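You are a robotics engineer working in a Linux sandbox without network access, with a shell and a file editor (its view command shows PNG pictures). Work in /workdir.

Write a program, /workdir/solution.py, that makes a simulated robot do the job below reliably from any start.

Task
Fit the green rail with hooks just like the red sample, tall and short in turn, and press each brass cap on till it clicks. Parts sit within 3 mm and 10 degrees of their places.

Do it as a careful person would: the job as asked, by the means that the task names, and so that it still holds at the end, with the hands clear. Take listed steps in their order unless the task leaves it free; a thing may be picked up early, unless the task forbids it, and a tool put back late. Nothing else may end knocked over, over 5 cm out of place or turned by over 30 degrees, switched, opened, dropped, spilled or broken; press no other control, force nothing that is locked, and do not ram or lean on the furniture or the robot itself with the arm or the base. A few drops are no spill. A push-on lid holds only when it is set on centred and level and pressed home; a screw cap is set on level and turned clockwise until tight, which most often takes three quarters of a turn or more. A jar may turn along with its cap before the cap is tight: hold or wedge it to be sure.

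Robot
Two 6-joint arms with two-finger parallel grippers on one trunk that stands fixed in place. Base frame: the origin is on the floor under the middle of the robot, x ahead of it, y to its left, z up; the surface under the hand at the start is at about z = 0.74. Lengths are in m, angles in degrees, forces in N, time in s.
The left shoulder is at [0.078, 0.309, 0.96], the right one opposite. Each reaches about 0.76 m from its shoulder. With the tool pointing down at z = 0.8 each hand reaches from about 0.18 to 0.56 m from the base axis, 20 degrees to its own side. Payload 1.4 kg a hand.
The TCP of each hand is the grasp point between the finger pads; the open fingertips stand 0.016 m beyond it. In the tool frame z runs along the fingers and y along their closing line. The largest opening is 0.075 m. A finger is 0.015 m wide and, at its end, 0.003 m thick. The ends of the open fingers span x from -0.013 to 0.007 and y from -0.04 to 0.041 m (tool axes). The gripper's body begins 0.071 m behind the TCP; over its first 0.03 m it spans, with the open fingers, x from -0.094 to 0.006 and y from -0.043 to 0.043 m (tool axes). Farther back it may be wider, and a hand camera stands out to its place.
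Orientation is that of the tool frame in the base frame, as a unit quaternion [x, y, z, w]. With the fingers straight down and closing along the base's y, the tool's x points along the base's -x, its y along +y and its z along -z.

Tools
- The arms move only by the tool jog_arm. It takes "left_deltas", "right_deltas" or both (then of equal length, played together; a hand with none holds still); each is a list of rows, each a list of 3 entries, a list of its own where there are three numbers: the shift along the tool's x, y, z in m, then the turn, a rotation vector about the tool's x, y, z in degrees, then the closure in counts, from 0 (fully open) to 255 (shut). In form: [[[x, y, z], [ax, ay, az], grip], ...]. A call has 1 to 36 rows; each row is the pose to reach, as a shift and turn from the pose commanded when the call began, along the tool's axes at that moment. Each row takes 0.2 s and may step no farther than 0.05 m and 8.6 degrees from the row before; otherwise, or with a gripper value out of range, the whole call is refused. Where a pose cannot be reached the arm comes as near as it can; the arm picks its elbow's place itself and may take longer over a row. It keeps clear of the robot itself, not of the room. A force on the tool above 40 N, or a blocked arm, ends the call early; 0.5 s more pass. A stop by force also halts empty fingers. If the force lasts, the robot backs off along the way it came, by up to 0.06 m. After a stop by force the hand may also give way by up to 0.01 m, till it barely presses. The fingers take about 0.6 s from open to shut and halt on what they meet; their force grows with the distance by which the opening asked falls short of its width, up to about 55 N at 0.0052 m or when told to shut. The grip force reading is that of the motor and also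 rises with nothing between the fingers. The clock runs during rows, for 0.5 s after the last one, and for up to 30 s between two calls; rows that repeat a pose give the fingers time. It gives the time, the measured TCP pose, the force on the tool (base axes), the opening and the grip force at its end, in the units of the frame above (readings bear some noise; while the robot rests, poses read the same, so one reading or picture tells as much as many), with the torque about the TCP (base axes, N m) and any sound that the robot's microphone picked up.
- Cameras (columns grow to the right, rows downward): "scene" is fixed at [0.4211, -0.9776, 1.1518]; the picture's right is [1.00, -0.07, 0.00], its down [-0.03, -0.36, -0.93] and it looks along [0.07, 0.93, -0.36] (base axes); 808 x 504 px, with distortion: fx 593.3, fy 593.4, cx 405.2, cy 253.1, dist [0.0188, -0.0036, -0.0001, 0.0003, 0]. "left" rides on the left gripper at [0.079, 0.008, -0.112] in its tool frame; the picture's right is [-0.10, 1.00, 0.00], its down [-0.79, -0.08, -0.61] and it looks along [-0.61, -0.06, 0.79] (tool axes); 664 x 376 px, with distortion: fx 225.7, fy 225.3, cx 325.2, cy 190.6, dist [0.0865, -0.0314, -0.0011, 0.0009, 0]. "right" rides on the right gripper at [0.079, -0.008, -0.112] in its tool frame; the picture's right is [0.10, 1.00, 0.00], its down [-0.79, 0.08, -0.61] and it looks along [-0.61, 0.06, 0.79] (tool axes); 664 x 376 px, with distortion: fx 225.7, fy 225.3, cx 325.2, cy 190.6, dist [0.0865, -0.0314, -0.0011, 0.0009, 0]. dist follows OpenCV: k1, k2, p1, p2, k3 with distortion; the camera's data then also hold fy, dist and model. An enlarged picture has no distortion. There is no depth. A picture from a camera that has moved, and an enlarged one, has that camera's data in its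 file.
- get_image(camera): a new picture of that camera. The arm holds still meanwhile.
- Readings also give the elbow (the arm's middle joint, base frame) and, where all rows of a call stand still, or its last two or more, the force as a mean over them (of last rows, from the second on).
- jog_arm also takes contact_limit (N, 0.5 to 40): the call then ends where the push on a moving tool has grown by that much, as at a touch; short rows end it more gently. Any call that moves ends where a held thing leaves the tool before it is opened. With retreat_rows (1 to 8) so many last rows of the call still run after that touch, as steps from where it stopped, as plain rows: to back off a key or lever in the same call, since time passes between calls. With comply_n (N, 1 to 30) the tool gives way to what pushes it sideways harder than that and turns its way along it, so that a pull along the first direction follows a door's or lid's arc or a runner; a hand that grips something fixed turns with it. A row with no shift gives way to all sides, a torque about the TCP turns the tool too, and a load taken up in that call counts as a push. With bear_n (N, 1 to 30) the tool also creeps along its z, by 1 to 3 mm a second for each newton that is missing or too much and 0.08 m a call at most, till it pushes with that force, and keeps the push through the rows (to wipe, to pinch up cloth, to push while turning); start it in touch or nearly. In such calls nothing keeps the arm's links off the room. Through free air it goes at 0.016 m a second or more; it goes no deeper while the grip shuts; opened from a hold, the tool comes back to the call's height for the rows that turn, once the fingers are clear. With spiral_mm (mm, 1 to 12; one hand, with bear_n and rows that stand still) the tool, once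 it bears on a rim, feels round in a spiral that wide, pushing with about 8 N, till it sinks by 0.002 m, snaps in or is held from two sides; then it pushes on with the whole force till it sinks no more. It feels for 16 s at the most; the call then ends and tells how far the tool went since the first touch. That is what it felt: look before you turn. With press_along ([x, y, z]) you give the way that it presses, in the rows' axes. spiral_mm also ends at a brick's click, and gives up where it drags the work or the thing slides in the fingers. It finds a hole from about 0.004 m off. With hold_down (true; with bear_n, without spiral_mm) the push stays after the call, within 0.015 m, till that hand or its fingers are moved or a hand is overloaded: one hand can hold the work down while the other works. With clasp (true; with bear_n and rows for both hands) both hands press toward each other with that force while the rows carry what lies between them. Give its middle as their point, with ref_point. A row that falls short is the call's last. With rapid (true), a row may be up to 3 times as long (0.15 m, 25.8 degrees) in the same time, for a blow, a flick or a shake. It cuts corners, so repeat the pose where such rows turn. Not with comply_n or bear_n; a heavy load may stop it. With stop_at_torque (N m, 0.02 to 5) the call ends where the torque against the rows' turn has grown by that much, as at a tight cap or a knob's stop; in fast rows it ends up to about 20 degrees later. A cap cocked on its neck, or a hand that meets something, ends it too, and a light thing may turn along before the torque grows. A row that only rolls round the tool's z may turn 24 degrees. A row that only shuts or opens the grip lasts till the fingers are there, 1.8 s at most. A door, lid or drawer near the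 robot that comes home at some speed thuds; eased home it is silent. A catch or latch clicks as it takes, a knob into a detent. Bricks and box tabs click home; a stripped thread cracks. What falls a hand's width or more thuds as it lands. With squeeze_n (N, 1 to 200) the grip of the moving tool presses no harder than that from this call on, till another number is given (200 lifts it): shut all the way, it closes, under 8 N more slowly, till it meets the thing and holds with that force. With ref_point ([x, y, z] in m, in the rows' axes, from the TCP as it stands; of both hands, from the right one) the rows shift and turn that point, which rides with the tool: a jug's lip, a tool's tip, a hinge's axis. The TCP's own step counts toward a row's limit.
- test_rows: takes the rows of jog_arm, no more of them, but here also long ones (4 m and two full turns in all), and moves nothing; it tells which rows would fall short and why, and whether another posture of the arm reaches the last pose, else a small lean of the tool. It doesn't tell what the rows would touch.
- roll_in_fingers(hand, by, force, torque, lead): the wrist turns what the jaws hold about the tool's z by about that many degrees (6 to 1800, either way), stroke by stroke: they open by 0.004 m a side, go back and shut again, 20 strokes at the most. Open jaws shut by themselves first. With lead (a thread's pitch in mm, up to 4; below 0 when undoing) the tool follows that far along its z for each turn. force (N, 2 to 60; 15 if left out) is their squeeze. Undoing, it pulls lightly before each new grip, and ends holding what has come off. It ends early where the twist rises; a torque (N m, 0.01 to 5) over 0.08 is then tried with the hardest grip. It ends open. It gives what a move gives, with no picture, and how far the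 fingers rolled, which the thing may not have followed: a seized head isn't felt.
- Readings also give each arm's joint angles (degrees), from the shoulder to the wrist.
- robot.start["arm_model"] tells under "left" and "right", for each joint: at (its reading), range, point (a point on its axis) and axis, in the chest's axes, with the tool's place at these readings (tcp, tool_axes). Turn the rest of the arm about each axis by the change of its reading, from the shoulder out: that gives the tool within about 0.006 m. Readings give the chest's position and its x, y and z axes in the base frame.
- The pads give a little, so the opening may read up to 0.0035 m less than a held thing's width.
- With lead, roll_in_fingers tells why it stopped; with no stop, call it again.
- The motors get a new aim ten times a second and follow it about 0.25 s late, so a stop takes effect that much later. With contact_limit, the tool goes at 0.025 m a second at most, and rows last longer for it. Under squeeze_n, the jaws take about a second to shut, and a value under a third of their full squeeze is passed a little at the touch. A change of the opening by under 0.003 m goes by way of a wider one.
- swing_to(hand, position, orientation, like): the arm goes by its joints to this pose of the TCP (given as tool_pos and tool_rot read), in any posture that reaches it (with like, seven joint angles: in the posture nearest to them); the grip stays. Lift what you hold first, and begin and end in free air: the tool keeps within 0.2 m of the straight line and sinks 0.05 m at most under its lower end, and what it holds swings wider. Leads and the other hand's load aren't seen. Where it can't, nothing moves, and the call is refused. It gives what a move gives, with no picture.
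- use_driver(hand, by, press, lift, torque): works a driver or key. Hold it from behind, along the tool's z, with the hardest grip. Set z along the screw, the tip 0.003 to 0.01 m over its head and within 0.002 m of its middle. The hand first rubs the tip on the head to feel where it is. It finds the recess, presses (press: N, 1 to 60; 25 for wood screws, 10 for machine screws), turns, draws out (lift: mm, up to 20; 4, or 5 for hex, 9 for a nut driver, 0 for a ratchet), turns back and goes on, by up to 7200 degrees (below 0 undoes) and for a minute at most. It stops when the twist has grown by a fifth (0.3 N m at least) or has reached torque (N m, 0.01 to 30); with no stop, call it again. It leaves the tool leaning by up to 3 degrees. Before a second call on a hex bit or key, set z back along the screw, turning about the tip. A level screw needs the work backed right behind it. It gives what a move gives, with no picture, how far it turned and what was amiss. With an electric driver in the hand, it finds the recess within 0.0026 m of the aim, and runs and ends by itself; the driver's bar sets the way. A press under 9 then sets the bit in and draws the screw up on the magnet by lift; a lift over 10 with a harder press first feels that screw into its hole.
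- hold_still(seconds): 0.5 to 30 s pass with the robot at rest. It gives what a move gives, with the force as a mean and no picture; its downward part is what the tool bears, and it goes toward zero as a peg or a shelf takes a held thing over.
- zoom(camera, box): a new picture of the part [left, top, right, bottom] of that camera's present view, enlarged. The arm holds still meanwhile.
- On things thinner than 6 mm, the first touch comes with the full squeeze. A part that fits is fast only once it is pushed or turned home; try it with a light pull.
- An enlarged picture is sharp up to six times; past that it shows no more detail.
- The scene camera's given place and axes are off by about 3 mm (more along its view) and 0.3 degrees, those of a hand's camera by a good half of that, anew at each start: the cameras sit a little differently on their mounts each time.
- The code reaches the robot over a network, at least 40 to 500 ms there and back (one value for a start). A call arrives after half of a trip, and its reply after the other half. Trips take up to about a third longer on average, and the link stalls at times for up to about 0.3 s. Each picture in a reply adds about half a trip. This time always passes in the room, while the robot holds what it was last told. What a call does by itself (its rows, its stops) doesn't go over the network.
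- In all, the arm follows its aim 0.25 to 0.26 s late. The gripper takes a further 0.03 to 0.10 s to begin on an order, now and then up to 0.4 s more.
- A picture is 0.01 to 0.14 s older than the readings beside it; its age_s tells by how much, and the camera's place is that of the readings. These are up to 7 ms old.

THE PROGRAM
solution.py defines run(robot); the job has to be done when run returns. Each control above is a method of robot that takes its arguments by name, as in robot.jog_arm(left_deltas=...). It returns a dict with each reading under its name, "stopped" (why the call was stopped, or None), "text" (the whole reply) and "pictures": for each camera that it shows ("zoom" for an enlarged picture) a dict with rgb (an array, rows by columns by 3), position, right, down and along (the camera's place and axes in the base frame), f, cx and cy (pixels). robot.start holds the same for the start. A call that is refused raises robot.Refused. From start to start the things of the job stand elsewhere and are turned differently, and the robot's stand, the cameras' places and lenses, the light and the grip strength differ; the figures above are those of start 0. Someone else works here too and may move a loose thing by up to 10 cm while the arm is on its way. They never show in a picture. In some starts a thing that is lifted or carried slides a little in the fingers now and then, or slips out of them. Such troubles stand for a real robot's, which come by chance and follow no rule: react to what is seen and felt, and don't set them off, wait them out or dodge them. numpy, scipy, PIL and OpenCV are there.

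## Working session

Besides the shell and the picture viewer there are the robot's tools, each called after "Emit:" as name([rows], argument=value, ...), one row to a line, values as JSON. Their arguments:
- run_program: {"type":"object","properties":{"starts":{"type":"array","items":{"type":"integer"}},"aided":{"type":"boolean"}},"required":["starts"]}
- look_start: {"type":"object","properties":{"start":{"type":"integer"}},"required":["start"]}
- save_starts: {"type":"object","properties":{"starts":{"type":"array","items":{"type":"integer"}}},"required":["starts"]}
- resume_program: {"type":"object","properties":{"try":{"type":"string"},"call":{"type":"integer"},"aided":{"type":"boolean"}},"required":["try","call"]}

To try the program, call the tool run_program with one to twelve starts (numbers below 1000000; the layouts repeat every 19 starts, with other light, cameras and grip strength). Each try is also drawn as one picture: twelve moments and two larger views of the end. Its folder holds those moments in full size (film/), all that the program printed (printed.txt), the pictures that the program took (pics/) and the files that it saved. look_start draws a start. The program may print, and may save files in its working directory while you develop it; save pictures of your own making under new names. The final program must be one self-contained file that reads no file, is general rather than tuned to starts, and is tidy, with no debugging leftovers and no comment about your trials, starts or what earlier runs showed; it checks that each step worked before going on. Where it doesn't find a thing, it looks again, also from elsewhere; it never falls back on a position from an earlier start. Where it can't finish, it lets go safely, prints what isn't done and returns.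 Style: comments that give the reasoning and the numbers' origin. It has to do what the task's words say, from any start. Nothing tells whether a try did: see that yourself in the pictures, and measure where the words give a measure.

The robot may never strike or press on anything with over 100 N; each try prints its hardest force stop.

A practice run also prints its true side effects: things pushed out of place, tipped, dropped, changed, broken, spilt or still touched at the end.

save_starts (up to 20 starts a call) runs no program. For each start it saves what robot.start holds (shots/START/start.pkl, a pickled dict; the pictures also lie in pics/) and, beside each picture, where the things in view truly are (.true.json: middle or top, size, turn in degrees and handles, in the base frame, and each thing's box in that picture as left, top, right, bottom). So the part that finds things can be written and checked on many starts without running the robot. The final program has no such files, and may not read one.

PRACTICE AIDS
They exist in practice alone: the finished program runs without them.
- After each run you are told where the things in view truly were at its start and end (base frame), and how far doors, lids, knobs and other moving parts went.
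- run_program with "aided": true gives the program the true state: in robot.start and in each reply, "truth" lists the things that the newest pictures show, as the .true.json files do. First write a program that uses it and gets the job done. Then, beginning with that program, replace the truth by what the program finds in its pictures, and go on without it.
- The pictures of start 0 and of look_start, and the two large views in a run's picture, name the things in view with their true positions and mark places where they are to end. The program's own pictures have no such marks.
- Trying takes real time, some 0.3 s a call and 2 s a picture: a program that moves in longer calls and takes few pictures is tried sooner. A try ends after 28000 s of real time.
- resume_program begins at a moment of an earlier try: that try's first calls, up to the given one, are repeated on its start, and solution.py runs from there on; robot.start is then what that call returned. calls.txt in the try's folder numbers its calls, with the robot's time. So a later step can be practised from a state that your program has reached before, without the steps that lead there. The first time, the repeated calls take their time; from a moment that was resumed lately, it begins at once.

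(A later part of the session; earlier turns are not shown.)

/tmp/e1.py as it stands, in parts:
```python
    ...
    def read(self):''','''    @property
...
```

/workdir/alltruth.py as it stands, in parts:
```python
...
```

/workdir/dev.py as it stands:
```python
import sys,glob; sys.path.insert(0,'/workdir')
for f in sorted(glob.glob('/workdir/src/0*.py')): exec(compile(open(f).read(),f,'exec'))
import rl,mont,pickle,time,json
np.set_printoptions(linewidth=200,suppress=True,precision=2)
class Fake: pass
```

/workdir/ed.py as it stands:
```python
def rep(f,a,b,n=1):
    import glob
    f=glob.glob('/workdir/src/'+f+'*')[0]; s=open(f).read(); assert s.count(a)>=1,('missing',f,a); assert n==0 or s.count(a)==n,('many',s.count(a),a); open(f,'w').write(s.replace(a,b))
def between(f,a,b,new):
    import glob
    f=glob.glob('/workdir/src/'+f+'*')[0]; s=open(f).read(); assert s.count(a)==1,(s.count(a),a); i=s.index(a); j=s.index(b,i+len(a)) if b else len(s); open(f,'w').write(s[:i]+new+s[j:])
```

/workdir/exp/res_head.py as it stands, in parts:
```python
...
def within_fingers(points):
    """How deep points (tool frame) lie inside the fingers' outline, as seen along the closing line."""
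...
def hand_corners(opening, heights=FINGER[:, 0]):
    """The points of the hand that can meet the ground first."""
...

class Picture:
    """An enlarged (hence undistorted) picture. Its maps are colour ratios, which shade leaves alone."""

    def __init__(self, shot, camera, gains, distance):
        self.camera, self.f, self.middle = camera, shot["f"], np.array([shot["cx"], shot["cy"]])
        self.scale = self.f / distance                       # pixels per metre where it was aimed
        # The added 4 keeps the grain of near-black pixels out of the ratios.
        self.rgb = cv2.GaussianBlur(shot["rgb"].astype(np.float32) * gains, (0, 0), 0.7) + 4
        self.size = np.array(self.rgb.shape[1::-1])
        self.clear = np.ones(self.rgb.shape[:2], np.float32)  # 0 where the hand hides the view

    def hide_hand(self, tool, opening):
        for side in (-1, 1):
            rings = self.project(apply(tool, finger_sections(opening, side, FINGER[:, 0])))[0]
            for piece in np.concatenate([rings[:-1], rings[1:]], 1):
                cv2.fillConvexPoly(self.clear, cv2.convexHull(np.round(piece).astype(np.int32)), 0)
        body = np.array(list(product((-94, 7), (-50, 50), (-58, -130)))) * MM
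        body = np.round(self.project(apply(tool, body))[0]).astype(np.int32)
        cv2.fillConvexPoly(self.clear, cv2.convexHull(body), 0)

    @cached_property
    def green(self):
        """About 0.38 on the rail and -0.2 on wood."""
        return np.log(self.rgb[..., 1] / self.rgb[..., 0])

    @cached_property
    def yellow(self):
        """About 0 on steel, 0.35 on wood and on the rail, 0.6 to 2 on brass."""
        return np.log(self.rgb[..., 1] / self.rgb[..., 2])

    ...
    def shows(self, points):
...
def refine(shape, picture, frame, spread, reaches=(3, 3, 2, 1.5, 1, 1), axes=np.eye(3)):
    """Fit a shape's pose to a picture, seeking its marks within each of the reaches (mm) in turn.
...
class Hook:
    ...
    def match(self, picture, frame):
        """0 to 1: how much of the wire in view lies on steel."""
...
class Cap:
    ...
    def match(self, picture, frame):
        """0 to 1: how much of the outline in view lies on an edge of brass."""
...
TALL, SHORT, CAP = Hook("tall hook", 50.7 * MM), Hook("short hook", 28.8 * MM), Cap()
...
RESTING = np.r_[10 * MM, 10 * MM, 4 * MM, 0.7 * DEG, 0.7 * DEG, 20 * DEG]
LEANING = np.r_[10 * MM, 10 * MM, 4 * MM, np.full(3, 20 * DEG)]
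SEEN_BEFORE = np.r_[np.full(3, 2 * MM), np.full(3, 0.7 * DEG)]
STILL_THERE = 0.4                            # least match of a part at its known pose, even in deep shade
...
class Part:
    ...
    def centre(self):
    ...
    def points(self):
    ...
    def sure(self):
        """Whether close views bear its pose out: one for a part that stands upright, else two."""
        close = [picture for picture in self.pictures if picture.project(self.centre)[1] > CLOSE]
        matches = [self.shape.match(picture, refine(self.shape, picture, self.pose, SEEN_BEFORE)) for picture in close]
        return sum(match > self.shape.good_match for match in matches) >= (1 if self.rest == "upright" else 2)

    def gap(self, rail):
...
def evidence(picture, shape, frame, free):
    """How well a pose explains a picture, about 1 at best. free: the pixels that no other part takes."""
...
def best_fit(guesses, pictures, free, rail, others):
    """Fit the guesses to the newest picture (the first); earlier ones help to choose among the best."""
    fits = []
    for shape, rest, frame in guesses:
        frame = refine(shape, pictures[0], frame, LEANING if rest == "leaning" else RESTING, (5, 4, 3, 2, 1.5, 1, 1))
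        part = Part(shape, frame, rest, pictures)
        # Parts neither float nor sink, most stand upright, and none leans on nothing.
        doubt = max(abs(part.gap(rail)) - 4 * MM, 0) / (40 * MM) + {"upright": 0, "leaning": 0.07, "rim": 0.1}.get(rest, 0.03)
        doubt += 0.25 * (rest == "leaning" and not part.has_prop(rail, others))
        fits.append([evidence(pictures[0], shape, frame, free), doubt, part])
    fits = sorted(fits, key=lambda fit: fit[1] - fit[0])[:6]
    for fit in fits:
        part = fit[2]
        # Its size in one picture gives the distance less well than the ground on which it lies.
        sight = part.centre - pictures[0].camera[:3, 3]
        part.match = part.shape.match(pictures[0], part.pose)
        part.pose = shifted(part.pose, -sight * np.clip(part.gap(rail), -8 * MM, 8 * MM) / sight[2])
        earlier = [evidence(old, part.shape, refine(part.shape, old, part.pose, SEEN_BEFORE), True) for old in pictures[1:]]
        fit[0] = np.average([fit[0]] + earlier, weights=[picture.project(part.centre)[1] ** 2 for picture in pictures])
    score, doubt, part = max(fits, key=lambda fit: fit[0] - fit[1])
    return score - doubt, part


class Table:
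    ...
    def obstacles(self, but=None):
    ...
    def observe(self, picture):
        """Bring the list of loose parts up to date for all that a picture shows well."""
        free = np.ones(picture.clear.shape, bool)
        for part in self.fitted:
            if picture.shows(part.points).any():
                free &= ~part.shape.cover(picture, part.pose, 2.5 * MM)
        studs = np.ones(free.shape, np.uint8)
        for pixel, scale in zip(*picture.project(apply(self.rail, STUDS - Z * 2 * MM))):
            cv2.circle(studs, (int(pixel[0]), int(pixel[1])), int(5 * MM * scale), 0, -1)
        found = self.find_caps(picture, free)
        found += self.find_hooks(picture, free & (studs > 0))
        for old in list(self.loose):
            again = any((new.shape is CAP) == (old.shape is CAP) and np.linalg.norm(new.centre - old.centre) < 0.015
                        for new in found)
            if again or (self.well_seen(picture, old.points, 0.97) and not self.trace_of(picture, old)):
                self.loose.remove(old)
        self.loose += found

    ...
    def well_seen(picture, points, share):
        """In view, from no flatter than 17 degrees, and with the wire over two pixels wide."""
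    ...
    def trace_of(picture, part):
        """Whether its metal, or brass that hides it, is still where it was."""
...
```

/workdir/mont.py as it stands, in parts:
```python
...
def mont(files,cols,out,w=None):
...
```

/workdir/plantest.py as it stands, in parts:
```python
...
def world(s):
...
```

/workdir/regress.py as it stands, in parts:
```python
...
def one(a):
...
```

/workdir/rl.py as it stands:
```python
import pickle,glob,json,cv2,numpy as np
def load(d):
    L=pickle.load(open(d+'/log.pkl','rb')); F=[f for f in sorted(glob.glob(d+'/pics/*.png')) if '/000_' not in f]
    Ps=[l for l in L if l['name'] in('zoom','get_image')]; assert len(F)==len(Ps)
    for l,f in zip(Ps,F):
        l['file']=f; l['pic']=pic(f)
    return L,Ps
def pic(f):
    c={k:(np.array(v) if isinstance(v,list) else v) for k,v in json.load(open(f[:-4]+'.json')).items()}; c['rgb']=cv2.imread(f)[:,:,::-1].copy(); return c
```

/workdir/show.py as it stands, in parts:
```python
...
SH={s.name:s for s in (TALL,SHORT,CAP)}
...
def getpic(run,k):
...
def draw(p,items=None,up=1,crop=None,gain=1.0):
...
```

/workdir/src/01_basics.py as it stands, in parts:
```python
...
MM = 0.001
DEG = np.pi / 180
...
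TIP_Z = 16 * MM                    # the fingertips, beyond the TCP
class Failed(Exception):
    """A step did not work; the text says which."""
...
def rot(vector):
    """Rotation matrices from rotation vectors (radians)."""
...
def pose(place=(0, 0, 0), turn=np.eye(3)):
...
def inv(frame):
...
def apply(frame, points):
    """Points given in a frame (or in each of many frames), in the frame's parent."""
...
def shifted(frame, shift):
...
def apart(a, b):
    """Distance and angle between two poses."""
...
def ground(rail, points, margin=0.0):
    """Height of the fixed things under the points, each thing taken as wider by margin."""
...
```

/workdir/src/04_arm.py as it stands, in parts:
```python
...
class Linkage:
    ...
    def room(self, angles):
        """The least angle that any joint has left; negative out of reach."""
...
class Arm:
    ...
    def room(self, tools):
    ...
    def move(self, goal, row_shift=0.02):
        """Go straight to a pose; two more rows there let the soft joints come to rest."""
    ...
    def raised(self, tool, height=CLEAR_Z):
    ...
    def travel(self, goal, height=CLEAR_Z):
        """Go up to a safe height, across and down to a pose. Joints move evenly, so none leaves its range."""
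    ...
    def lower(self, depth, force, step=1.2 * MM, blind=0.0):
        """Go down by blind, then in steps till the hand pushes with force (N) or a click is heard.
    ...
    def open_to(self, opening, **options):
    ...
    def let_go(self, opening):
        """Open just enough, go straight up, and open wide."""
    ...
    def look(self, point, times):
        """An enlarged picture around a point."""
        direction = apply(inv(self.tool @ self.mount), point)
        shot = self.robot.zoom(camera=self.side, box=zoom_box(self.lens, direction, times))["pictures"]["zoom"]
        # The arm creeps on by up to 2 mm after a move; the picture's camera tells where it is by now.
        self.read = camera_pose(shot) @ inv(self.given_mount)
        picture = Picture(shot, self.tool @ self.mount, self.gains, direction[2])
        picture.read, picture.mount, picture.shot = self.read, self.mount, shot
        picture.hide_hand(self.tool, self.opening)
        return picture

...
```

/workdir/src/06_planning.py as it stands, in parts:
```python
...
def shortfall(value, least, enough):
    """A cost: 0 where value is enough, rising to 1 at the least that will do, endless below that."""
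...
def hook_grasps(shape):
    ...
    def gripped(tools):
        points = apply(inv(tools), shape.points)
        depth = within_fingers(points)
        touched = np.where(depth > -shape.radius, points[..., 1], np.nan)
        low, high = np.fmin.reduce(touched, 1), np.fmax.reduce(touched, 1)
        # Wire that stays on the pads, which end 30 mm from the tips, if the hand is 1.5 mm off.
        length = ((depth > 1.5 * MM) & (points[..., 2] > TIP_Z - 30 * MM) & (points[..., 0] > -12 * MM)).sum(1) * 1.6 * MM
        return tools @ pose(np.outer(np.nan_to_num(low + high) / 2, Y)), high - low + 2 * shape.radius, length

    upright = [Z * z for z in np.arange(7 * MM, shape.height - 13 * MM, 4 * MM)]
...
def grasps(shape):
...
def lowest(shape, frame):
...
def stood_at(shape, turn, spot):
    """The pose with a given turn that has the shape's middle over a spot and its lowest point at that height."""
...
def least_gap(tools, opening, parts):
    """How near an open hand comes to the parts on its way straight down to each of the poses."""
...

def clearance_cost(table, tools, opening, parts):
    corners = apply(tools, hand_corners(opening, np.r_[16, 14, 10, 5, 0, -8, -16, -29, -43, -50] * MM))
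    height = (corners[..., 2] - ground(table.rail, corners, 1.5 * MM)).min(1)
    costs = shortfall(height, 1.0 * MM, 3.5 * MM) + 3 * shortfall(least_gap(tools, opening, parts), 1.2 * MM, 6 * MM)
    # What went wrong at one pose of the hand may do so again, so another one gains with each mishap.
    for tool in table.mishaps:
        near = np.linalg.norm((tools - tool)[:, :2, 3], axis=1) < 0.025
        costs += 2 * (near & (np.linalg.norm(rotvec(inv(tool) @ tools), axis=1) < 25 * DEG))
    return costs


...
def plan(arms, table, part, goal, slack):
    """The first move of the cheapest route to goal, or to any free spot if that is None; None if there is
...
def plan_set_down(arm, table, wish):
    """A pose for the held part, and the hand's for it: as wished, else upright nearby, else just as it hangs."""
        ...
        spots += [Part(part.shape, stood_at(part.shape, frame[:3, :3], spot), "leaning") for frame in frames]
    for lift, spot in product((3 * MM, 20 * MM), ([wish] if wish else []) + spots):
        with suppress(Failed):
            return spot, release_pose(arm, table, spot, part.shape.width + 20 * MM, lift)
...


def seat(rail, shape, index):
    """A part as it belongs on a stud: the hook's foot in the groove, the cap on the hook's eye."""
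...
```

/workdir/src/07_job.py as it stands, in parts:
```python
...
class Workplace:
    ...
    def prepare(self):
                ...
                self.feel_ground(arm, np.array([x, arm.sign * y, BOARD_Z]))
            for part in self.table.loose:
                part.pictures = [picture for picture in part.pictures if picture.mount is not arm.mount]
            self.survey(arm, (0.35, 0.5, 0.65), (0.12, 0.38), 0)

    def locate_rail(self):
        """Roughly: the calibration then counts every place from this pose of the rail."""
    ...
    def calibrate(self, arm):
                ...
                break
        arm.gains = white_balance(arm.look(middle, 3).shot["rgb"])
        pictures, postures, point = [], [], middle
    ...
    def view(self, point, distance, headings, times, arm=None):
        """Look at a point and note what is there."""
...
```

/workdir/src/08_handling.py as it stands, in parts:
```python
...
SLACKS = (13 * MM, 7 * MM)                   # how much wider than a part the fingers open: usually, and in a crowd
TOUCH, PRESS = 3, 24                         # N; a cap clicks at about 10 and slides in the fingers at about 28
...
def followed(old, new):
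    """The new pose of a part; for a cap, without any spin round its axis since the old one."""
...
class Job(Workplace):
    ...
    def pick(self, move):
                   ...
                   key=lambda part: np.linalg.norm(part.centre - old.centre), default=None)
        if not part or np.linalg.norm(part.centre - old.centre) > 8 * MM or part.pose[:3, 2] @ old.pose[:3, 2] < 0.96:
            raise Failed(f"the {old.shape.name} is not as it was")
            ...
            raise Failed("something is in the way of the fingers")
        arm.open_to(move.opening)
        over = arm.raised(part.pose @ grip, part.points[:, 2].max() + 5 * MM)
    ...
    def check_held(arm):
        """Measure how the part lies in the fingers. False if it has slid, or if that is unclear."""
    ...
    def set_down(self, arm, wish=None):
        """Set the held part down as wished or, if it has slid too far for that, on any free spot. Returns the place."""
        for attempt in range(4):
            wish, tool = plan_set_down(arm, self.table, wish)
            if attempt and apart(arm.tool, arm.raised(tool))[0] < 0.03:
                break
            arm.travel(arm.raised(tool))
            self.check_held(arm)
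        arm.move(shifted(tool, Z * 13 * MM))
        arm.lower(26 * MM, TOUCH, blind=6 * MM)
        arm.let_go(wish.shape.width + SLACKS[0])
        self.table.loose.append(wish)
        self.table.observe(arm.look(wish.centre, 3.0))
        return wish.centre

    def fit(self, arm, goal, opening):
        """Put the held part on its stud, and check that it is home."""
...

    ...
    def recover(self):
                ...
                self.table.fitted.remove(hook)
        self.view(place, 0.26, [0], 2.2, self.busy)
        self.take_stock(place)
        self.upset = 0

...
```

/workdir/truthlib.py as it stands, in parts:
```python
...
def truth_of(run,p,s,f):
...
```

```bash
cd /workdir && ./summ.sh 020; grep -v lower runs/020_start14/dbg.txt | tail -4 | cut -c1-200; echo; grep -v lower runs/020_start36/dbg.txt | grep -m1 -A32 "MOVE 1 " | cut -c1-260
```

```text
020_start14 moves 1 high 0  
020_start19 moves 15 high 0 [268 568s] the tall hook has slid in the fingers; cpu 50 MB 341
020_start21 moves 12 high 0  cpu 50 MB 362
020_start22 moves 13 high 0  cpu 44 MB 318
020_start23 moves 13 high 0 [480 863s] the cap has slid in the fingers; cpu 43 MB 341
020_start28 moves 13 high 0  cpu 53 MB 410
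020_start29 moves 16 high 0 [268 564s] the short hook has slid in the fingers;[634 1120s] the cap has been moved; cpu 49 MB 375
020_start31 moves 20 high 0 [469 934s] the tall hook is not as it was;[481 958s] the tall hook is not as it was;[491 975s] the tall hook is not as it was;[674 1270s] the cap has been moved; cpu 75 MB 426
020_start32 moves 15 high 0 [459 911s] the cap has been moved; cpu 46 MB 380
020_start35 moves 19 high 0 [163 383s] the tall hook is not as it was;[501 926s] the cap is not as it was;[509 941s] the cap is not as it was;[519 961s] the cap is not as it was; cpu 47 MB 412
020_start36 moves 26 high 0 [942 1722s] the right arm fell short of a pose; cpu 119 MB 370
020_start37 moves 15 high 0 [446 837s] the tall hook is not as it was; cpu 63 MB 451
over 108 [-0.1  -0.11 -0.05] [0.82 0.81 0.64] [3.1 2.4 2. ]
[184 433s] sighted pic54 held [0.7 -0.7 0.3] [-0.2 0.3 0.1] 0.99 ERR [3.8 0.3 -0.6] tilt 1/0 yaw 0
[184 433s] sighted pic54 held [0.6 -0.6 1.4] [-0.3 0.6 0.3] 0.99 ERR [3.8 0.1 -1.6] tilt 1/0 yaw 0
[184 433s] firm
[202 453s] pic55 0.7s 10 | tall upright [349 -334 756] 0.79

[206 444s] MOVE 1 right short hook upright [677.5 -146. 760.2] w 8 lean 48 -> upright [350. -330. 748.]
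[208 452s] pic55 0.2s 9 | short upright [677 -146 760] 0.94
[211 459s] sighted pic56 upright [-0.7 -0.4 -0.2] [0.4 0. 0.4] 0.98 ERR [0.2 -1. -0.4] tilt 0/0 yaw 0
[217 468s] shut 4.9 7.8 miss [0.7 -0.7 -1.2]
[221 482s] sighted pic57 held [-0.2 -0. -0.3] [0.3 -0.2 -0.1] 0.17 ERR [2.9 -1.1 4.3] tilt 10/0 yaw 0
[221 482s] sighted pic57 held [3.8 -3.2 4.4] [12.3 1. -2.8] 0.83 ERR [-1.3 3.7 -0.7] tilt 10/12 yaw 4
[221 482s] SLID
[236 501s] pic58 0.9s 9 | cap upright [429 -247 747] 0.86 ; short left side [353 -322 747] 1.00
[238 506s] pic59 1.0s 9 | cap upright [429 -246 747] 0.80 ; short left side [355 -323 747] 1.00
[238 506s] MOVE 1 right short hook left side [354.7 -322.7 747.3] w 7 lean 36 -> upright [350. -330. 748.]
[240 514s] pic60 0.9s 9 | short left side [353 -322 747] 1.00
[243 521s] sighted pic61 left side [0.3 0. -0.2] [0.5 -0.4 -0.8] 0.96 ERR [1.4 -1.4 0.1] tilt 90/91 yaw 42
[249 529s] shut 4.0 6.6 miss [0.5 0.3 -0.3]
[252 536s] sighted pic62 held [0.1 0. 0.3] [-0. -0.1 -0. ] 0.33 ERR [0.6 0.8 2.1] tilt 8/0 yaw 0
[252 536s] sighted pic62 held [1.7 0.4 2.2] [12.8 -1.1 -0.2] 0.86 ERR [-0.9 1.9 -0.3] tilt 8/13 yaw 1
[252 536s] SLID
[268 557s] pic63 0.9s 9 | cap upright [428 -246 747] 1.00 ; short left side [349 -329 747] 1.00
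[270 563s] pic64 0.8s 9 | short left side [351 -329 747] 1.00
[270 563s] MOVE 1 right short hook left side [350.9 -329. 747.2] w 7 lean 36 -> upright [350. -330. 748.]
[272 571s] pic65 1.2s 9 | cap upright [429 -247 747] 0.85 ; short left side [349 -329 747] 1.00
[275 578s] sighted pic66 left side [0.3 0.3 -0.4] [0.8 -0.3 -1.3] 0.97 ERR [1.8 -1.1 0.3] tilt 90/91 yaw 43
[280 586s] shut 3.9 6.6 miss [0.8 -0.4 -0.4]
[283 593s] sighted pic67 held [-0.1 -0.1 0.2] [0.1 -0.1 0. ] 0.20 ERR [1.5 1.9 3.1] tilt 9/0 yaw 1
[283 593s] sighted pic67 held [3.8 -2.4 3.7] [9.9 -0.1 0.3] 0.88 ERR [-2.5 5.3 -0.8] tilt 9/10 yaw 1
[283 593s] SLID
[299 614s] pic68 1.0s 9 | cap upright [428 -247 747] 0.86 ; short left side [350 -328 747] 1.00
[301 620s] pic69 0.8s 9 | short left side [351 -329 747] 1.00
[301 620s] MOVE 1 right short hook left side [351.1 -328.6 747.3] w 7 lean 36 -> upright [350. -330. 748.]
[303 627s] pic70 0.9s 9 | short left side [350 -328 747] 1.00
[306 634s] sighted pic71 left side [0. 0.8 -0.4] [0.7 -0.4 -0.3] 0.98 ERR [1.7 -2.5 0.3] tilt 90/91 yaw 41
[311 642s] shut 4.2 6.6 miss [0.5 0.4 -0.1]
[314 649s] sighted pic72 held [0.1 0. 0.1] [0.1 -0.1 -0.1] 0.25 ERR [0.6 2.3 2.9] tilt 7/0 yaw 0
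[314 649s] sighted pic72 held [2.8 -1.8 3.4] [8.9 1.1 -0.2] 0.84 ERR [-2.3 5.1 -0.6] tilt 7/9 yaw 1
```

```bash
cd /workdir && export OMP_NUM_THREADS=1 && python3 show.py 020_start36 3 440 56 57 58 61 62 67; for d in runs/0{10,16,20}_*; do grep -v lower $d/dbg.txt | grep -A6 -E "MOVE.* w [0-9] " | grep -E "MOVE|shut|held" | awk -v d=${d#runs/} '/MOVE/{printf "\n%s %s %s %s", d,$6,$8,$9; for(i=1;i<=NF;i++) if($i=="w"||$i=="lean"||$i=="->") printf " %s %s",$i,$(i+1); n=0} /shut/{printf " shut %s",$4} /held/{n++; if(n==2){sub(/.*held/,""); printf " %s",$0}}'; done | cut -c1-170 | awk 'NF && !(/start36/ && c++>2)'
```

```text
010_start17 short upright [682.1 w 8 lean 48 -> upright shut 5.1  [4.6 -0.9 2.2] [5.3 -2.3 0.2] 0.78 ERR [-2.2 2.3 -0.1] tilt 9/6 yaw 0
010_start18 tall leaning [375.8 w 3 lean 29 -> upright shut 1.7  [0.5 0.7 3.7] [0.3 -0.1 -0.3] 0.88 ERR [2.5 -0.8 -4.1] tilt 1/0 yaw 0
010_start18 tall right side w 5 lean 48 -> upright shut 4.0  [-0.5 -0.8 0.9] [0.4 2.6 -2. ] 0.96 ERR [0.5 0.7 -2. ] tilt 2/3 yaw 0
010_start3 short upright [622.2 w 7 lean 37 -> upright shut 4.5  [2.4 0.5 2.3] [3.8 -7.5 -1.2] 0.80 ERR [-1.2 0.4 -1.1] tilt 9/8 yaw 1
010_start3 tall upright [606.2 w 7 lean 38 -> upright shut 5.7  [0.4 -0.4 -0.7] [-1.4 -1.1 0.9] 0.77 ERR [1.5 1.1 -0.4] tilt 1/2 yaw -0
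010_start9 tall right side w 2 lean 48 -> upright shut 1.7  [-0.2 0.1 1.5] [0.2 0.6 -0.1] 0.97 ERR [1. 1.2 -3.6] tilt 0/0 yaw 0
016_start15 tall upright [621.6 w 7 lean 27 -> upright shut 5.4  [1.6 -1.8 0.4] [-0.4 -3.1 3.2] 0.75 ERR [2.3 1.8 0.3] tilt 0/3 yaw -3
016_start15 tall upright [596.7 w 7 lean 27 -> upright shut 5.8  [-1.1 -0.1 1.6] [0.4 0.1 0.1] 0.89 ERR [0.3 -0.4 -1.8] tilt 0/1 yaw -1
016_start17 short upright [682.2 w 8 lean 48 -> upright shut 5.0  [1.7 0.4 1.9] [5.4 -5.7 -1.6] 0.83 ERR [-0.1 1.9 0. ] tilt 9/8 yaw 3
016_start20 tall upright [637. w 6 lean 39 -> upright shut 5.7  [-0.1 -0.3 -0.1] [-1.3 0.8 0.9] 0.73 ERR [0.8 0.4 -0.7] tilt 2/1 yaw -2
016_start25 tall upright [535.4 w 7 lean 22 -> upright shut 5.5  [-0.1 0.9 0.5] [0.9 -2. 2.2] 0.80 ERR [-0.3 0.1 -1.1] tilt 1/2 yaw -0
016_start25 tall upright [602.2 w 8 lean 31 -> upright shut 5.1  [0.4 -2. 0.8] [-1.6 0. -0.2] 0.89 ERR [0.4 -0.3 -0.5] tilt 1/2 yaw 0
016_start35 tall upright [561.4 w 8 lean 31 -> upright shut 5.2  [1.7 -0.8 0.2] [-0.2 -3.2 2.4] 0.79 ERR [1.1 0.2 -0.9] tilt 2/3 yaw -1
016_start8 short upright [636.5 w 8 lean 48 -> upright shut 4.8  [4. 0.3 2.1] [8.3 0.6 -0.7] 0.75 ERR [-3.2 0.1 0.4] tilt 12/9 yaw 1
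020_start14 tall left side w 2 lean 48 -> upright shut 1.6  [0.6 -0.6 1.4] [-0.3 0.6 0.3] 0.99 ERR [3.8 0.1 -1.6] tilt 1/0 yaw 0
020_start19 short upright [613.8 w 7 lean 32 -> upright shut 3.8  [0.5 1. -1.7] [-30.3 -8.2 10.4] 0.88 ERR [2.3 -6.3 3.5] tilt 16/32 yaw -14
020_start19 short right side w 7 lean 54 -> upright shut 4.1  [-2.7 1.5 4. ] [4.4 3.3 -1.9] 0.95 ERR [1.2 -2.2 -1.2] tilt 7/5 yaw 0
020_start19 short right side w 7 lean 54 -> upright shut 4.6  [-2.7 1.5 5. ] [1.3 4.3 -2.4] 0.95 ERR [1. -1.6 -1.2] tilt 6/4 yaw 1
020_start22 short upright [609.4 w 7 lean 37 -> upright shut 4.5  [2. -2. 1.7] [-0.2 -9.6 0.6] 0.80 ERR [-1. -0.1 -0.3] tilt 10/9 yaw -1
020_start22 tall upright [592.9 w 7 lean 37 -> upright shut 5.4  [0.3 -1.9 0.5] [0. -0.7 -0.3] 0.75 ERR [0.9 -0. -0.6] tilt 1/1 yaw 1
020_start28 tall right side w 2 lean 47 -> upright shut 1.6  [-0.6 -0. 1.4] [0.3 0.5 0. ] 0.98 ERR [0.6 0.9 -3.3] tilt 0/1 yaw 0
020_start29 short upright [640. w 8 lean 48 -> upright shut 4.7  [3.2 -3. 2.7] [4. -5.8 0.3] 0.79 ERR [-0. 4. -0.4] tilt 10/7 yaw -1
020_start29 short upright [613.6 w 8 lean 31 -> upright shut 4.6  [2.3 -0. 3.2] [-0.3 -12.1 -0.7] 0.84 ERR [1.1 -0. -1.1] tilt 13/12 yaw 0
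020_start35 tall upright [537.4 w 8 lean 31 -> upright shut 5.1  [1.1 0.4 0.5] [0.8 -2.1 1.2] 0.81 ERR [1.5 1.9 -1.9] tilt 2/2 yaw -0
020_start35 tall upright [560.9 w 8 lean 31 -> upright shut 5.2  [1.4 -2.6 1. ] [-0.8 -3. 2.6] 0.73 ERR [1.9 1.1 -1.6] tilt 2/3 yaw -2
020_start36 short upright [677.5 w 8 lean 48 -> upright shut 4.9  [3.8 -3.2 4.4] [12.3 1. -2.8] 0.83 ERR [-1.3 3.7 -0.7] tilt 10/12 yaw 4
020_start36 short left side w 7 lean 36 -> upright shut 4.0  [1.7 0.4 2.2] [12.8 -1.1 -0.2] 0.86 ERR [-0.9 1.9 -0.3] tilt 8/13 yaw 1
020_start36 short left side w 7 lean 36 -> upright shut 3.9  [3.8 -2.4 3.7] [9.9 -0.1 0.3] 0.88 ERR [-2.5 5.3 -0.8] tilt 9/10 yaw 1
020_start37 tall leaning [372.9 w 3 lean 28 -> upright shut 1.7  [-0. -0.1 0.5] [0.9 0.9 0.1] 0.93 ERR [2.2 -2.2 -2.7] tilt 2/2 yaw -0
020_start37 tall right side w 5 lean 48 -> upright shut 4.3  [1. -1.3 0.9] [0.2 2.6 -1.7] 0.97 ERR [0.5 1.9 -0.8] tilt 2/2 yaw 0
```

View /workdir/pics/m.png

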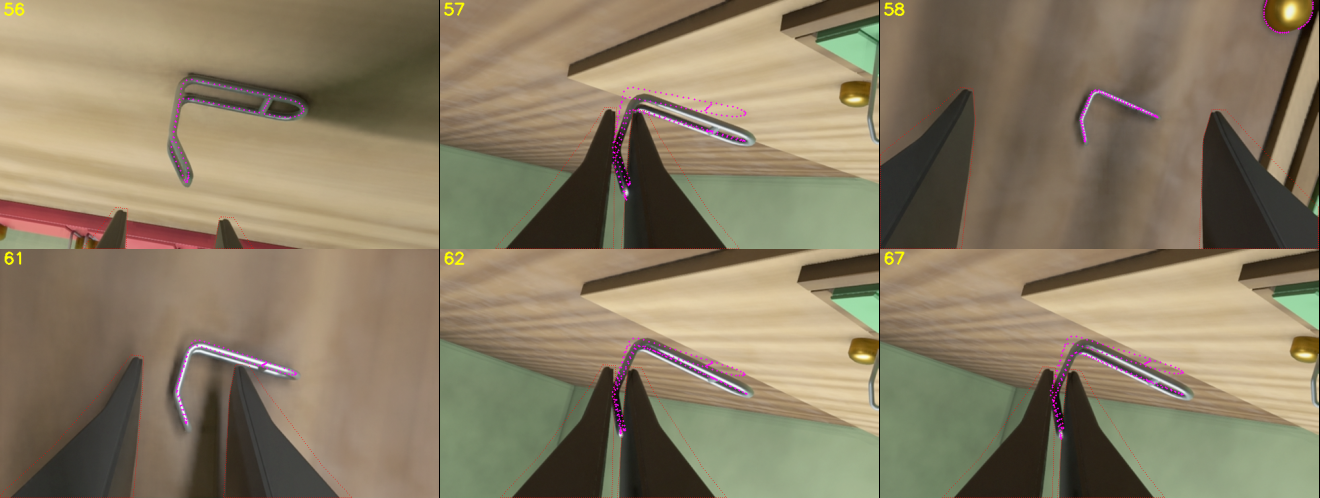

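```bash
cd /workdir && export OMP_NUM_THREADS=1 && cat > /tmp/t.py <<'EOF'
exec(open('/workdir/truthlib.py').read())
ims=[]
for run,k in (('020_start31',97),('020_start37',93),('020_start35',51)):
    p=getpic(run,k); ims.append(draw(p,gain=.8))
for run,k in (('020_start31',97),('020_start37',93),('020_start35',51)):
    p=getpic(run,k); ims.append(cv2.cvtColor((p.steel*255).astype(np.uint8),cv2.COLOR_GRAY2BGR))
    for n,f,r,ks in p.info['before']:
        s=SH[n]
        if p.shows(apply(f,s.points)).mean()>0.3 and s is not CAP:
            g=refine(s,p,f,RESTING,(5,4,3,2,1.5,1,1)); print(run,n,r,ks,p.shows(apply(f,s.points)).mean(),s.match(p,f),s.match(p,g),truth_of(run,p,s,f)[0]*1000,truth_of(run,p,s,g)[0]*1000,evidence(p,s,g,True))
mont.mont(ims,3,'/workdir/pics/m.png',440)
EOF
python3 /tmp/t.py
```

```text
020_start31 tall hook upright [96] 1.0 0.36820388 0.52336496 [ 0.33 -0.34 -0.44] [-1.   -0.83 -1.88] 0.05482645560213784
020_start37 tall hook upright [92, 91] 1.0 0.4313265 0.60472274 [ 0.17 -1.44 -0.52] [-0.77 -0.78 -1.38] 0.25307294409496517
020_start35 tall hook upright [45, 36, 35] 1.0 0.06577063 0.4137631 [-2.32 -3.09 -0.48] [-7.94 -5.5  -2.06] -0.19634350384368632
```

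View /workdir/pics/m.png

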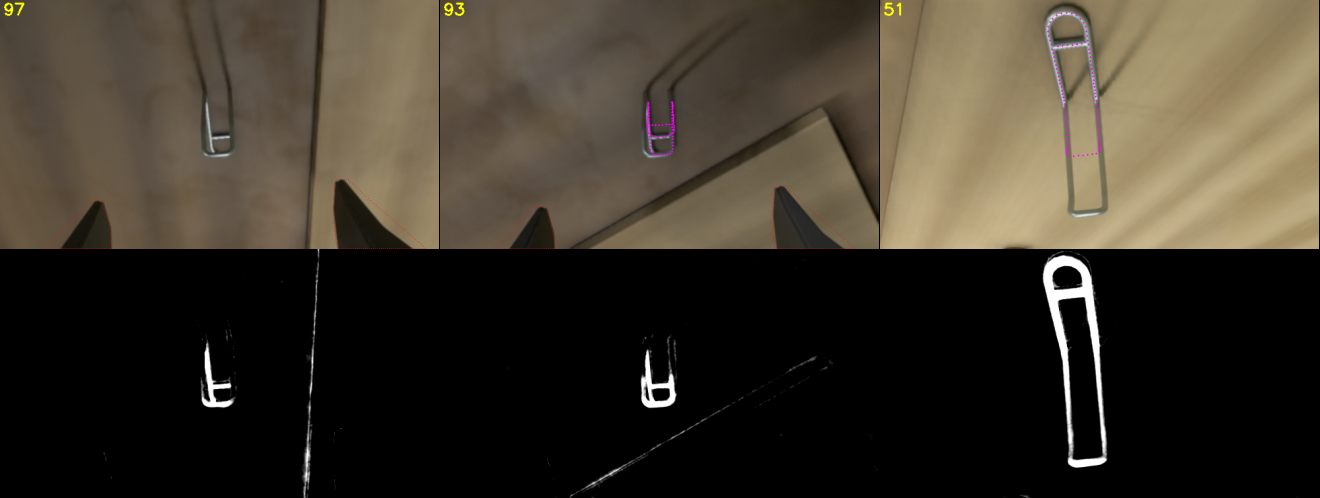

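```bash
cd /workdir && export OMP_NUM_THREADS=1 && cat > /tmp/e5.py <<'EOF'
from ed import *
# memory
rep('02','@cached_property','@picture_map',0)
rep('02','''class Picture:
''','''def picture_map(method):
    """A property that is kept only for the last few pictures, as each map takes a megabyte."""
    return property(lru_cache(4)(method))


class Picture:
''')
rep('02','''        # The added 4 keeps the grain of near-black pixels out of the ratios.
        self.rgb = cv2.GaussianBlur(shot["rgb"].astype(np.float32) * gains, (0, 0), 0.7) + 4
        self.size = np.array(self.rgb.shape[1::-1])
        self.clear = np.ones(self.rgb.shape[:2], np.float32)  # 0 where the hand hides the view
''','''        self.raw, self.gains = shot["rgb"], gains
        self.clear = np.ones(self.raw.shape[:2], np.float32)  # 0 where the hand hides the view
        self.read = self.mount = None                        # for a hand's camera: the motors' pose, and its own on the hand
''')
rep('02','''    @picture_map
    def green(self):''','''    @picture_map
    def rgb(self):
        """The added 4 keeps the grain of near-black pixels out of the ratios."""
        return cv2.GaussianBlur(self.raw.astype(np.float32) * self.gains, (0, 0), 0.7) + 4

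    @picture_map
    def green(self):''')
rep('04','picture.read, picture.mount, picture.shot = self.read, self.mount, shot','picture.read, picture.mount = self.read, self.mount')
rep('07','.shot["rgb"]','.raw')
# earlier pictures
rep('05','''        earlier = [evidence(old, part.shape, refine(part.shape, old, part.pose, SEEN_BEFORE), True) for old in pictures[1:]]
''','''        earlier = [max(evidence(old, part.shape, part.refitted(old), True), 0) for old in pictures[1:]]
''')
rep('05','''    @cached_property
    def sure(self):''','''    def refitted(self, picture):
        """Its pose in another picture, whose camera is not placed quite alike."""
        return refine(self.shape, picture, self.pose, SEEN_BEFORE, (6, 4, 3, 2, 1.5, 1, 1))

    def match_in(self, picture):
        return self.shape.match(picture, self.refitted(picture))

    @cached_property
    def sure(self):''')
rep('05','''        matches = [self.shape.match(picture, refine(self.shape, picture, self.pose, SEEN_BEFORE)) for picture in close]
        return sum(match > self.shape.good_match for match in matches) >= (1 if self.rest == "upright" else 2)
''','''        return sum(self.match_in(picture) > self.shape.good_match for picture in close) > (self.rest != "upright")
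''')
rep('05','SEEN_BEFORE = np.r_[np.full(3, 2 * MM)','SEEN_BEFORE = np.r_[np.full(3, 2.5 * MM)')
between('05','''            again = any((new.shape is CAP)''','''                self.loose.remove(old)''','''            again = [new for new in found if (new.shape is CAP) == (old.shape is CAP)
                     and np.linalg.norm(new.centre - old.centre) < 0.015]
            if not again and (not self.well_seen(picture, old.points, 0.97) or self.trace_of(picture, old)):
                continue
            # From some sides a hook hides itself or mirrors the table. Such a view does not overrule a good one.
            telling = any(new.match > new.shape.good_match or (new.shape, new.rest) == (old.shape, old.rest) for new in again)
            if not telling and old.sure and old.match_in(picture) > STILL_THERE:
                found = [new for new in found if new not in again]
            else:
''')
# pick
between('08','''        if not part or np.linalg.norm(part.centre - old.centre) > 8 * MM''','''        arm.open_to(move.opening)''','''        if not part or np.linalg.norm(part.centre - old.centre) > 15 * MM or part.pose[:3, 2] @ old.pose[:3, 2] < 0.96:
            raise Failed(f"the {old.shape.name} is not as it was")
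        part.pose = followed(old, part.pose)
        grip = inv(old.pose) @ move.tool
        if arm.room(part.pose @ grip) < 3 * DEG or apart(old.pose, part.pose)[1] > 15 * DEG:
            raise Failed(f"the {old.shape.name} cannot be reached as planned")
        tools = (part.pose @ grip)[None]
        if least_gap(tools, move.opening, self.table.obstacles(part)) < 0.2 * MM or headroom(self.rail, tools, move.opening) < -2 * MM:
            raise Failed("something is in the way of the fingers")
''')
rep('06','''def clearance_cost(table, tools, opening, parts):
    corners = apply(tools, hand_corners(opening, np.r_[16, 14, 10, 5, 0, -8, -16, -29, -43, -50] * MM))
    height = (corners[..., 2] - ground(table.rail, corners, 1.5 * MM)).min(1)
    costs = shortfall(height, 1.0 * MM, 3.5 * MM) + 3 * shortfall(least_gap(tools, opening, parts), 1.2 * MM, 6 * MM)
''','''def ground_gap(rail, tools, opening):
    """How far the hand stays over the table, the board and the rail at each of the poses."""
    corners = apply(tools, hand_corners(opening, np.r_[16, 14, 10, 5, 0, -8, -16, -29, -43, -50] * MM))
    return (corners[..., 2] - ground(rail, corners, 1.5 * MM)).min(1)


def clearance_cost(table, tools, opening, parts):
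    costs = shortfall(ground_gap(table.rail, tools, opening), 1.0 * MM, 3.5 * MM)
    costs += 3 * shortfall(least_gap(tools, opening, parts), 1.2 * MM, 6 * MM)
''')
rep('08','''        if least_gap(tools, move.opening, self.table.obstacles(part)) < 0.2 * MM or headroom(self.rail, tools, move.opening) < -2 * MM:
''','''        if (least_gap(tools, move.opening, self.table.obstacles(part))[0] < 0.2 * MM
                or ground_gap(self.rail, tools, move.opening)[0] < -2 * MM):
''')
rep('08','''        self.view(place, 0.26, [0], 2.2, self.busy)
''','''        for part in self.table.loose:
            if np.linalg.norm(part.centre - place) < 0.07:
                part.sure, part.pictures = False, []
        self.view(place, 0.26, [0], 2.2, self.busy)
''')
# pinch
rep('06','''        touched = np.where(depth > -shape.radius, points[..., 1], np.nan)
        low, high = np.fmin.reduce(touched, 1), np.fmax.reduce(touched, 1)
''','''        touched, grazed = (np.where(depth > least, points[..., 1], np.nan) for least in (MM, -shape.radius))
        low, high = np.fmin.reduce(touched, 1), np.fmax.reduce(touched, 1)
        clean = np.fmax.reduce(grazed, 1) - np.fmin.reduce(grazed, 1) < high - low + 1.5 * MM
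''')
rep('06','high - low + 2 * shape.radius, length\n','high - low + 2 * shape.radius, length * clean\n')
rep('06','''    for lift, spot in product((3 * MM, 20 * MM), ([wish] if wish else []) + spots):
''','''    if wish:
        # Set down 9 degrees askew, a part still drops into its pose: a tall hook, the least steady, tips at 19.
        spot = np.r_[wish.centre[:2], lowest(wish.shape, wish.pose)]
        turns = rot(np.array([0 * X, Y, -Y, X, -X]) * 9 * DEG)
        spots = [Part(wish.shape, stood_at(wish.shape, wish.pose[:3, :3] @ turn, spot), wish.rest) for turn in turns] + spots
    for lift, spot in product((3 * MM, 20 * MM), spots):
''')
between('08','''        for attempt in range(4):
            wish, tool = plan_set_down''','''    def fit(self''','''        for attempt in range(4):
            part, tool = plan_set_down(arm, self.table, wish)
            if attempt and apart(arm.tool, arm.raised(tool))[0] < 0.03:
                break
            arm.travel(arm.raised(tool))
            self.check_held(arm)
        arm.move(shifted(tool, Z * 13 * MM))
        arm.lower(26 * MM, TOUCH, blind=6 * MM)
        arm.let_go(part.shape.width + SLACKS[0])
        self.table.loose.append(part)
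        self.table.observe(arm.look(part.centre, 3.0))
        return part.centre

''')
EOF
PYTHONPATH=. python3 /tmp/e5.py; grep -n "\.size\b" src/*.py; cat > /tmp/t.py <<'EOF'
exec(open('/workdir/dev.py').read())
for sh in (SHORT,TALL):
    T,W,C=grasps(sh); p=W<12*MM
    sl=np.arcsin(abs(T[p,2,1]))/DEG; tip=apply(T[p],Z*TIP_Z)
    print(sh.name,len(T),p.sum())
    for z in np.unique(tip[:,2].round(3)//0.004):
        m=tip[:,2].round(3)//0.004==z; print(' tip',(tip[m,2].mean()*1000).round(),m.sum(),'slant',np.percentile(sl[m],[0,50,100]).round(),'w',(np.percentile(W[p][m],[0,50,100])*1000).round(1),'cost',np.percentile(C[p][m],[0,50,100]).round(1))
EOF
python3 /tmp/t.py; head -c 1500 regress.py
```

```text
short hook 637 14
 tip 7.0 2 slant [0. 0. 0.] w [2.4 2.4 2.4] cost [2.4 2.4 2.4]
 tip 11.0 6 slant [0. 0. 0.] w [2.4 2.4 2.8] cost [2.1 2.4 2.4]
 tip 15.0 6 slant [0. 6. 9.] w [2.4 3.4 3.4] cost [2.3 2.4 2.4]
tall hook 2701 1344
 tip 7.0 22 slant [0. 0. 0.] w [2.4 2.4 2.4] cost [1.5 1.8 2.4]
 tip 11.0 136 slant [0. 0. 9.] w [2.4 2.4 7.1] cost [1.5 1.8 2.4]
 tip 15.0 140 slant [0. 0. 9.] w [2.4 2.4 7.1] cost [1.5 1.8 2.4]
 tip 19.0 226 slant [ 0. 12. 12.] w [2.4 6.5 6.9] cost [1.5 1.7 2.4]
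 tip 23.0 136 slant [ 0.  0. 12.] w [2.4 2.4 6.5] cost [1.5 1.9 2.4]
 tip 26.0 224 slant [ 0. 12. 15.] w [2.4 5.3 6.3] cost [1.5 1.8 2.4]
 tip 30.0 192 slant [ 0. 12. 18.] w [2.4 4.9 5.7] cost [1.5 1.8 2.4]
 tip 34.0 268 slant [ 0. 21. 27.] w [2.4 4.2 5.2] cost [1.5 1.7 2.4]
exec(open('/workdir/show.py').read().split("if __name__")[0])
from multiprocessing import Pool
NM={'tall wire hook':TALL,'short wire hook':SHORT,'brass dome cap':CAP}
def railtrue(run):
    return pose([*[o['centre'] for i in infos(run)[0].values() for o in i['truth'] or [] if o['name']=='green rail'][0][:2],0])
def one(a):
    run,k=a; cv2.setNumThreads(1); p=getpic(run,k); rail=p.info['rail']; T=Table(rail); T.fitted=[Part(SH[n],f,'upright',[]) for n,f in p.info['fitted']]; T.observe(p); out=[]; used=set()
    for o in p.info['truth']:
        if o['name'] in NM:
            c=apply(rail@inv(railtrue(run)),o['centre']); s=NM[o['name']]
            if any(np.linalg.norm(q.centre-c)<0.015 for q in T.fitted): continue
            q=[q for q in T.loose if np.linalg.norm(q.centre-c)<0.03 and (q.shape is CAP)==(s is CAP)]; q.sort(key=lambda q:np.linalg.norm(q.centre-c))
            sc=p.project(c)[1]/1000; tag=f"{run[:3]}_{run.split('start')[1]}:{k} {s.name[:5]} t{o['tilt']} sc{sc:.1f}"
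            if q:
                q=q[0]; used.add(q); tilt=np.arccos(np.clip(q.pose[2,2],-1,1))/DEG
                ok=q.shape is s and abs(tilt-o['tilt'])<12 and not (q.rest=='leaning' and o['tilt']%90<3)
                out.append(('ok' if ok else 'wrong',s.name,q.shape.match(p,q.pose),tag+f" -> {q.shape.name[:5]} {q.rest} {tilt:.0f} {q.shape.match(p,q.pose):.2f}"))
            elif T.well_seen(p,c+CORNERS*0.02,1.0): out.append(('miss',s.name,0,tag))
    out+=[('extra',q.shape.name,0,f"{run[:3]
```

```bash
cd /workdir && export OMP_NUM_THREADS=1 && cat > /tmp/e6.py <<'EOF'
from ed import *
between('06','''        depth = within_fingers(points)
        touched, grazed''','''        # Wire that stays''','''        # What lies over 13 mm to the side is outside the open fingers.
        depth = np.where(abs(points[..., 1]) < 13 * MM, within_fingers(points), -1)
        touched, grazed = (np.where(depth > least, points[..., 1], np.nan) for least in (MM, -shape.radius))
        low, high = np.fmin.reduce(touched, 1), np.fmax.reduce(touched, 1)
        # Wire that the pads only graze must not stand out, or it would decide the grip.
        clean = np.fmax.reduce(grazed, 1) - np.fmin.reduce(grazed, 1) < high - low + 1.5 * MM
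''')
EOF
PYTHONPATH=. python3 /tmp/e6.py; python3 /tmp/t.py; python3 - <<'EOF'
s=open('/workdir/plantest.py').read().split("def desc")[0]
open('/workdir/plantest.py','w').write(s+'''def route(arms,tb,p,g):
    out=[]
    for n in range(5):
        m=plan(arms,tb,p,g,13*MM) or plan(arms,tb,p,g,7*MM)
        if m is None: out.append('NONE'); break
        out.append(f"[{m.arm.side[0]} w{m.width*1000:.0f} lean{np.arccos(-m.tool[2,2])/DEG:.0f} room{m.arm.room(m.tool)/DEG:.0f} {m.result.rest}]")
        if m.result is g: break
        tb.loose.remove(p); p=m.result; tb.loose.append(p)
    tb.loose.remove(p); return out
if __name__=='__main__':
  for s in map(int,sys.argv[1:]):
    arms,tb=world(s)
    for shp,idx in ((TALL,(0,2,4)),(SHORT,(1,3))):
        for i,p in zip(idx,sorted([p for p in tb.loose if p.shape is shp],key=lambda p:p.centre[1])):
            g=seat(tb.rail,shp,i); r=route(arms,tb,p,g); tb.fitted.append(g)
            if any('w14' not in x for x in r) or len(r)>2: print(s,shp.name[:5],i,p.rest,(p.centre[:2]*100).round(),*r,flush=True)
''')
EOF
(timeout 550 python3 plantest.py $(seq 0 2 18) > /tmp/a.txt & timeout 550 python3 plantest.py $(seq 1 2 18) > /tmp/b.txt; wait); sort -n /tmp/a.txt /tmp/b.txt | cut -c1-170
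```

```text
short hook 1293 334
 tip 7.0 4 slant [ 0.  7. 15.] w [2.4 3.6 4.9] cost [1.9 2.2 2.4]
 tip 10.0 124 slant [ 0. 21. 21.] w [2.4 5.2 5.4] cost [1.5 1.6 2.4]
 tip 14.0 166 slant [ 0. 24. 30.] w [2.4 4.5 5.3] cost [1.5 1.8 2.4]
 tip 16.0 40 slant [30. 30. 30.] w [3.2 3.2 3.2] cost [1.5 1.5 1.9]
tall hook 3165 1432
 tip 7.0 94 slant [0. 9. 9.] w [2.4 7.1 7.5] cost [1.5 1.5 2.4]
 tip 11.0 152 slant [0. 3. 9.] w [2.4 4.2 7.1] cost [1.5 1.7 2.4]
 tip 15.0 140 slant [0. 0. 9.] w [2.4 2.4 7.1] cost [1.5 1.8 2.4]
 tip 19.0 226 slant [ 0. 12. 12.] w [2.4 6.5 6.9] cost [1.5 1.7 2.4]
 tip 23.0 136 slant [ 0.  0. 12.] w [2.4 2.4 6.5] cost [1.5 1.9 2.4]
 tip 26.0 224 slant [ 0. 12. 15.] w [2.4 5.3 6.3] cost [1.5 1.8 2.4]
 tip 30.0 192 slant [ 0. 12. 18.] w [2.4 4.9 5.7] cost [1.5 1.8 2.4]
 tip 34.0 268 slant [ 0. 21. 27.] w [2.4 4.2 5.2] cost [1.5 1.7 2.4]
0 short 3 upright [ 62. -12.] [r w4 lean38 room31 upright] [r w14 lean6 room36 fitted]
1 tall  2 upright [64.  7.] [l w6 lean39 room30 upright] [r w14 lean6 room55 fitted]
3 short 3 upright [61. 12.] [l w4 lean44 room47 upright] [r w14 lean12 room63 fitted]
3 tall  4 upright [60.  2.] [l w6 lean39 room37 upright] [l w14 lean6 room49 fitted]
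6 tall  4 upright [60. 14.] [l w7 lean31 room40 upright] [l w14 lean6 room42 fitted]
8 short 3 upright [64. -6.] [l w4 lean53 room28 upright] [l w14 lean6 room57 fitted]
9 tall  2 right side [ 35. -12.] [r w2 lean54 room20 upright] [r w14 lean6 room47 fitted]
10 short 1 upright [64. -9.] [l w4 lean53 room16 upright] [r w14 lean6 room49 fitted]
10 short 3 upright [61. 28.] [l w4 lean38 room33 upright] [l w14 lean12 room41 fitted]
12 tall  2 back [36. 22.] [l w14 lean18 room44 back] [l w14 lean30 room51 upright] [r w14 lean6 room55 fitted]
14 tall  0 right side [ 34. -23.] [r w2 lean6 room49 right side] [r w5 lean48 room33 upright] [r w14 lean6 room53 fitted]
15 tall  0 upright [ 62. -29.] [r w6 lean28 room37 upright] [r w14 lean6 room43 fitted]
16 tall  2 upright [57.  7.] [l w7 lean26 room36 upright] [r w14 lean6 room56 fitted]
17 short 1 upright [ 69. -13.] NONE
17 tall  2 upright [53. 16.] [l w6 lean23 room46 upright] [r w14 lean6 room56 fitted]
18 tall  0 right side [ 36. -31.] [r w5 lean0 room54 right side] [r w2 lean48 room27 upright] [r w14 lean6 room48 fitted]
18 tall  4 right side [35. 28.] [l w2 lean48 room30 upright] [l w14 lean6 room48 fitted]
```

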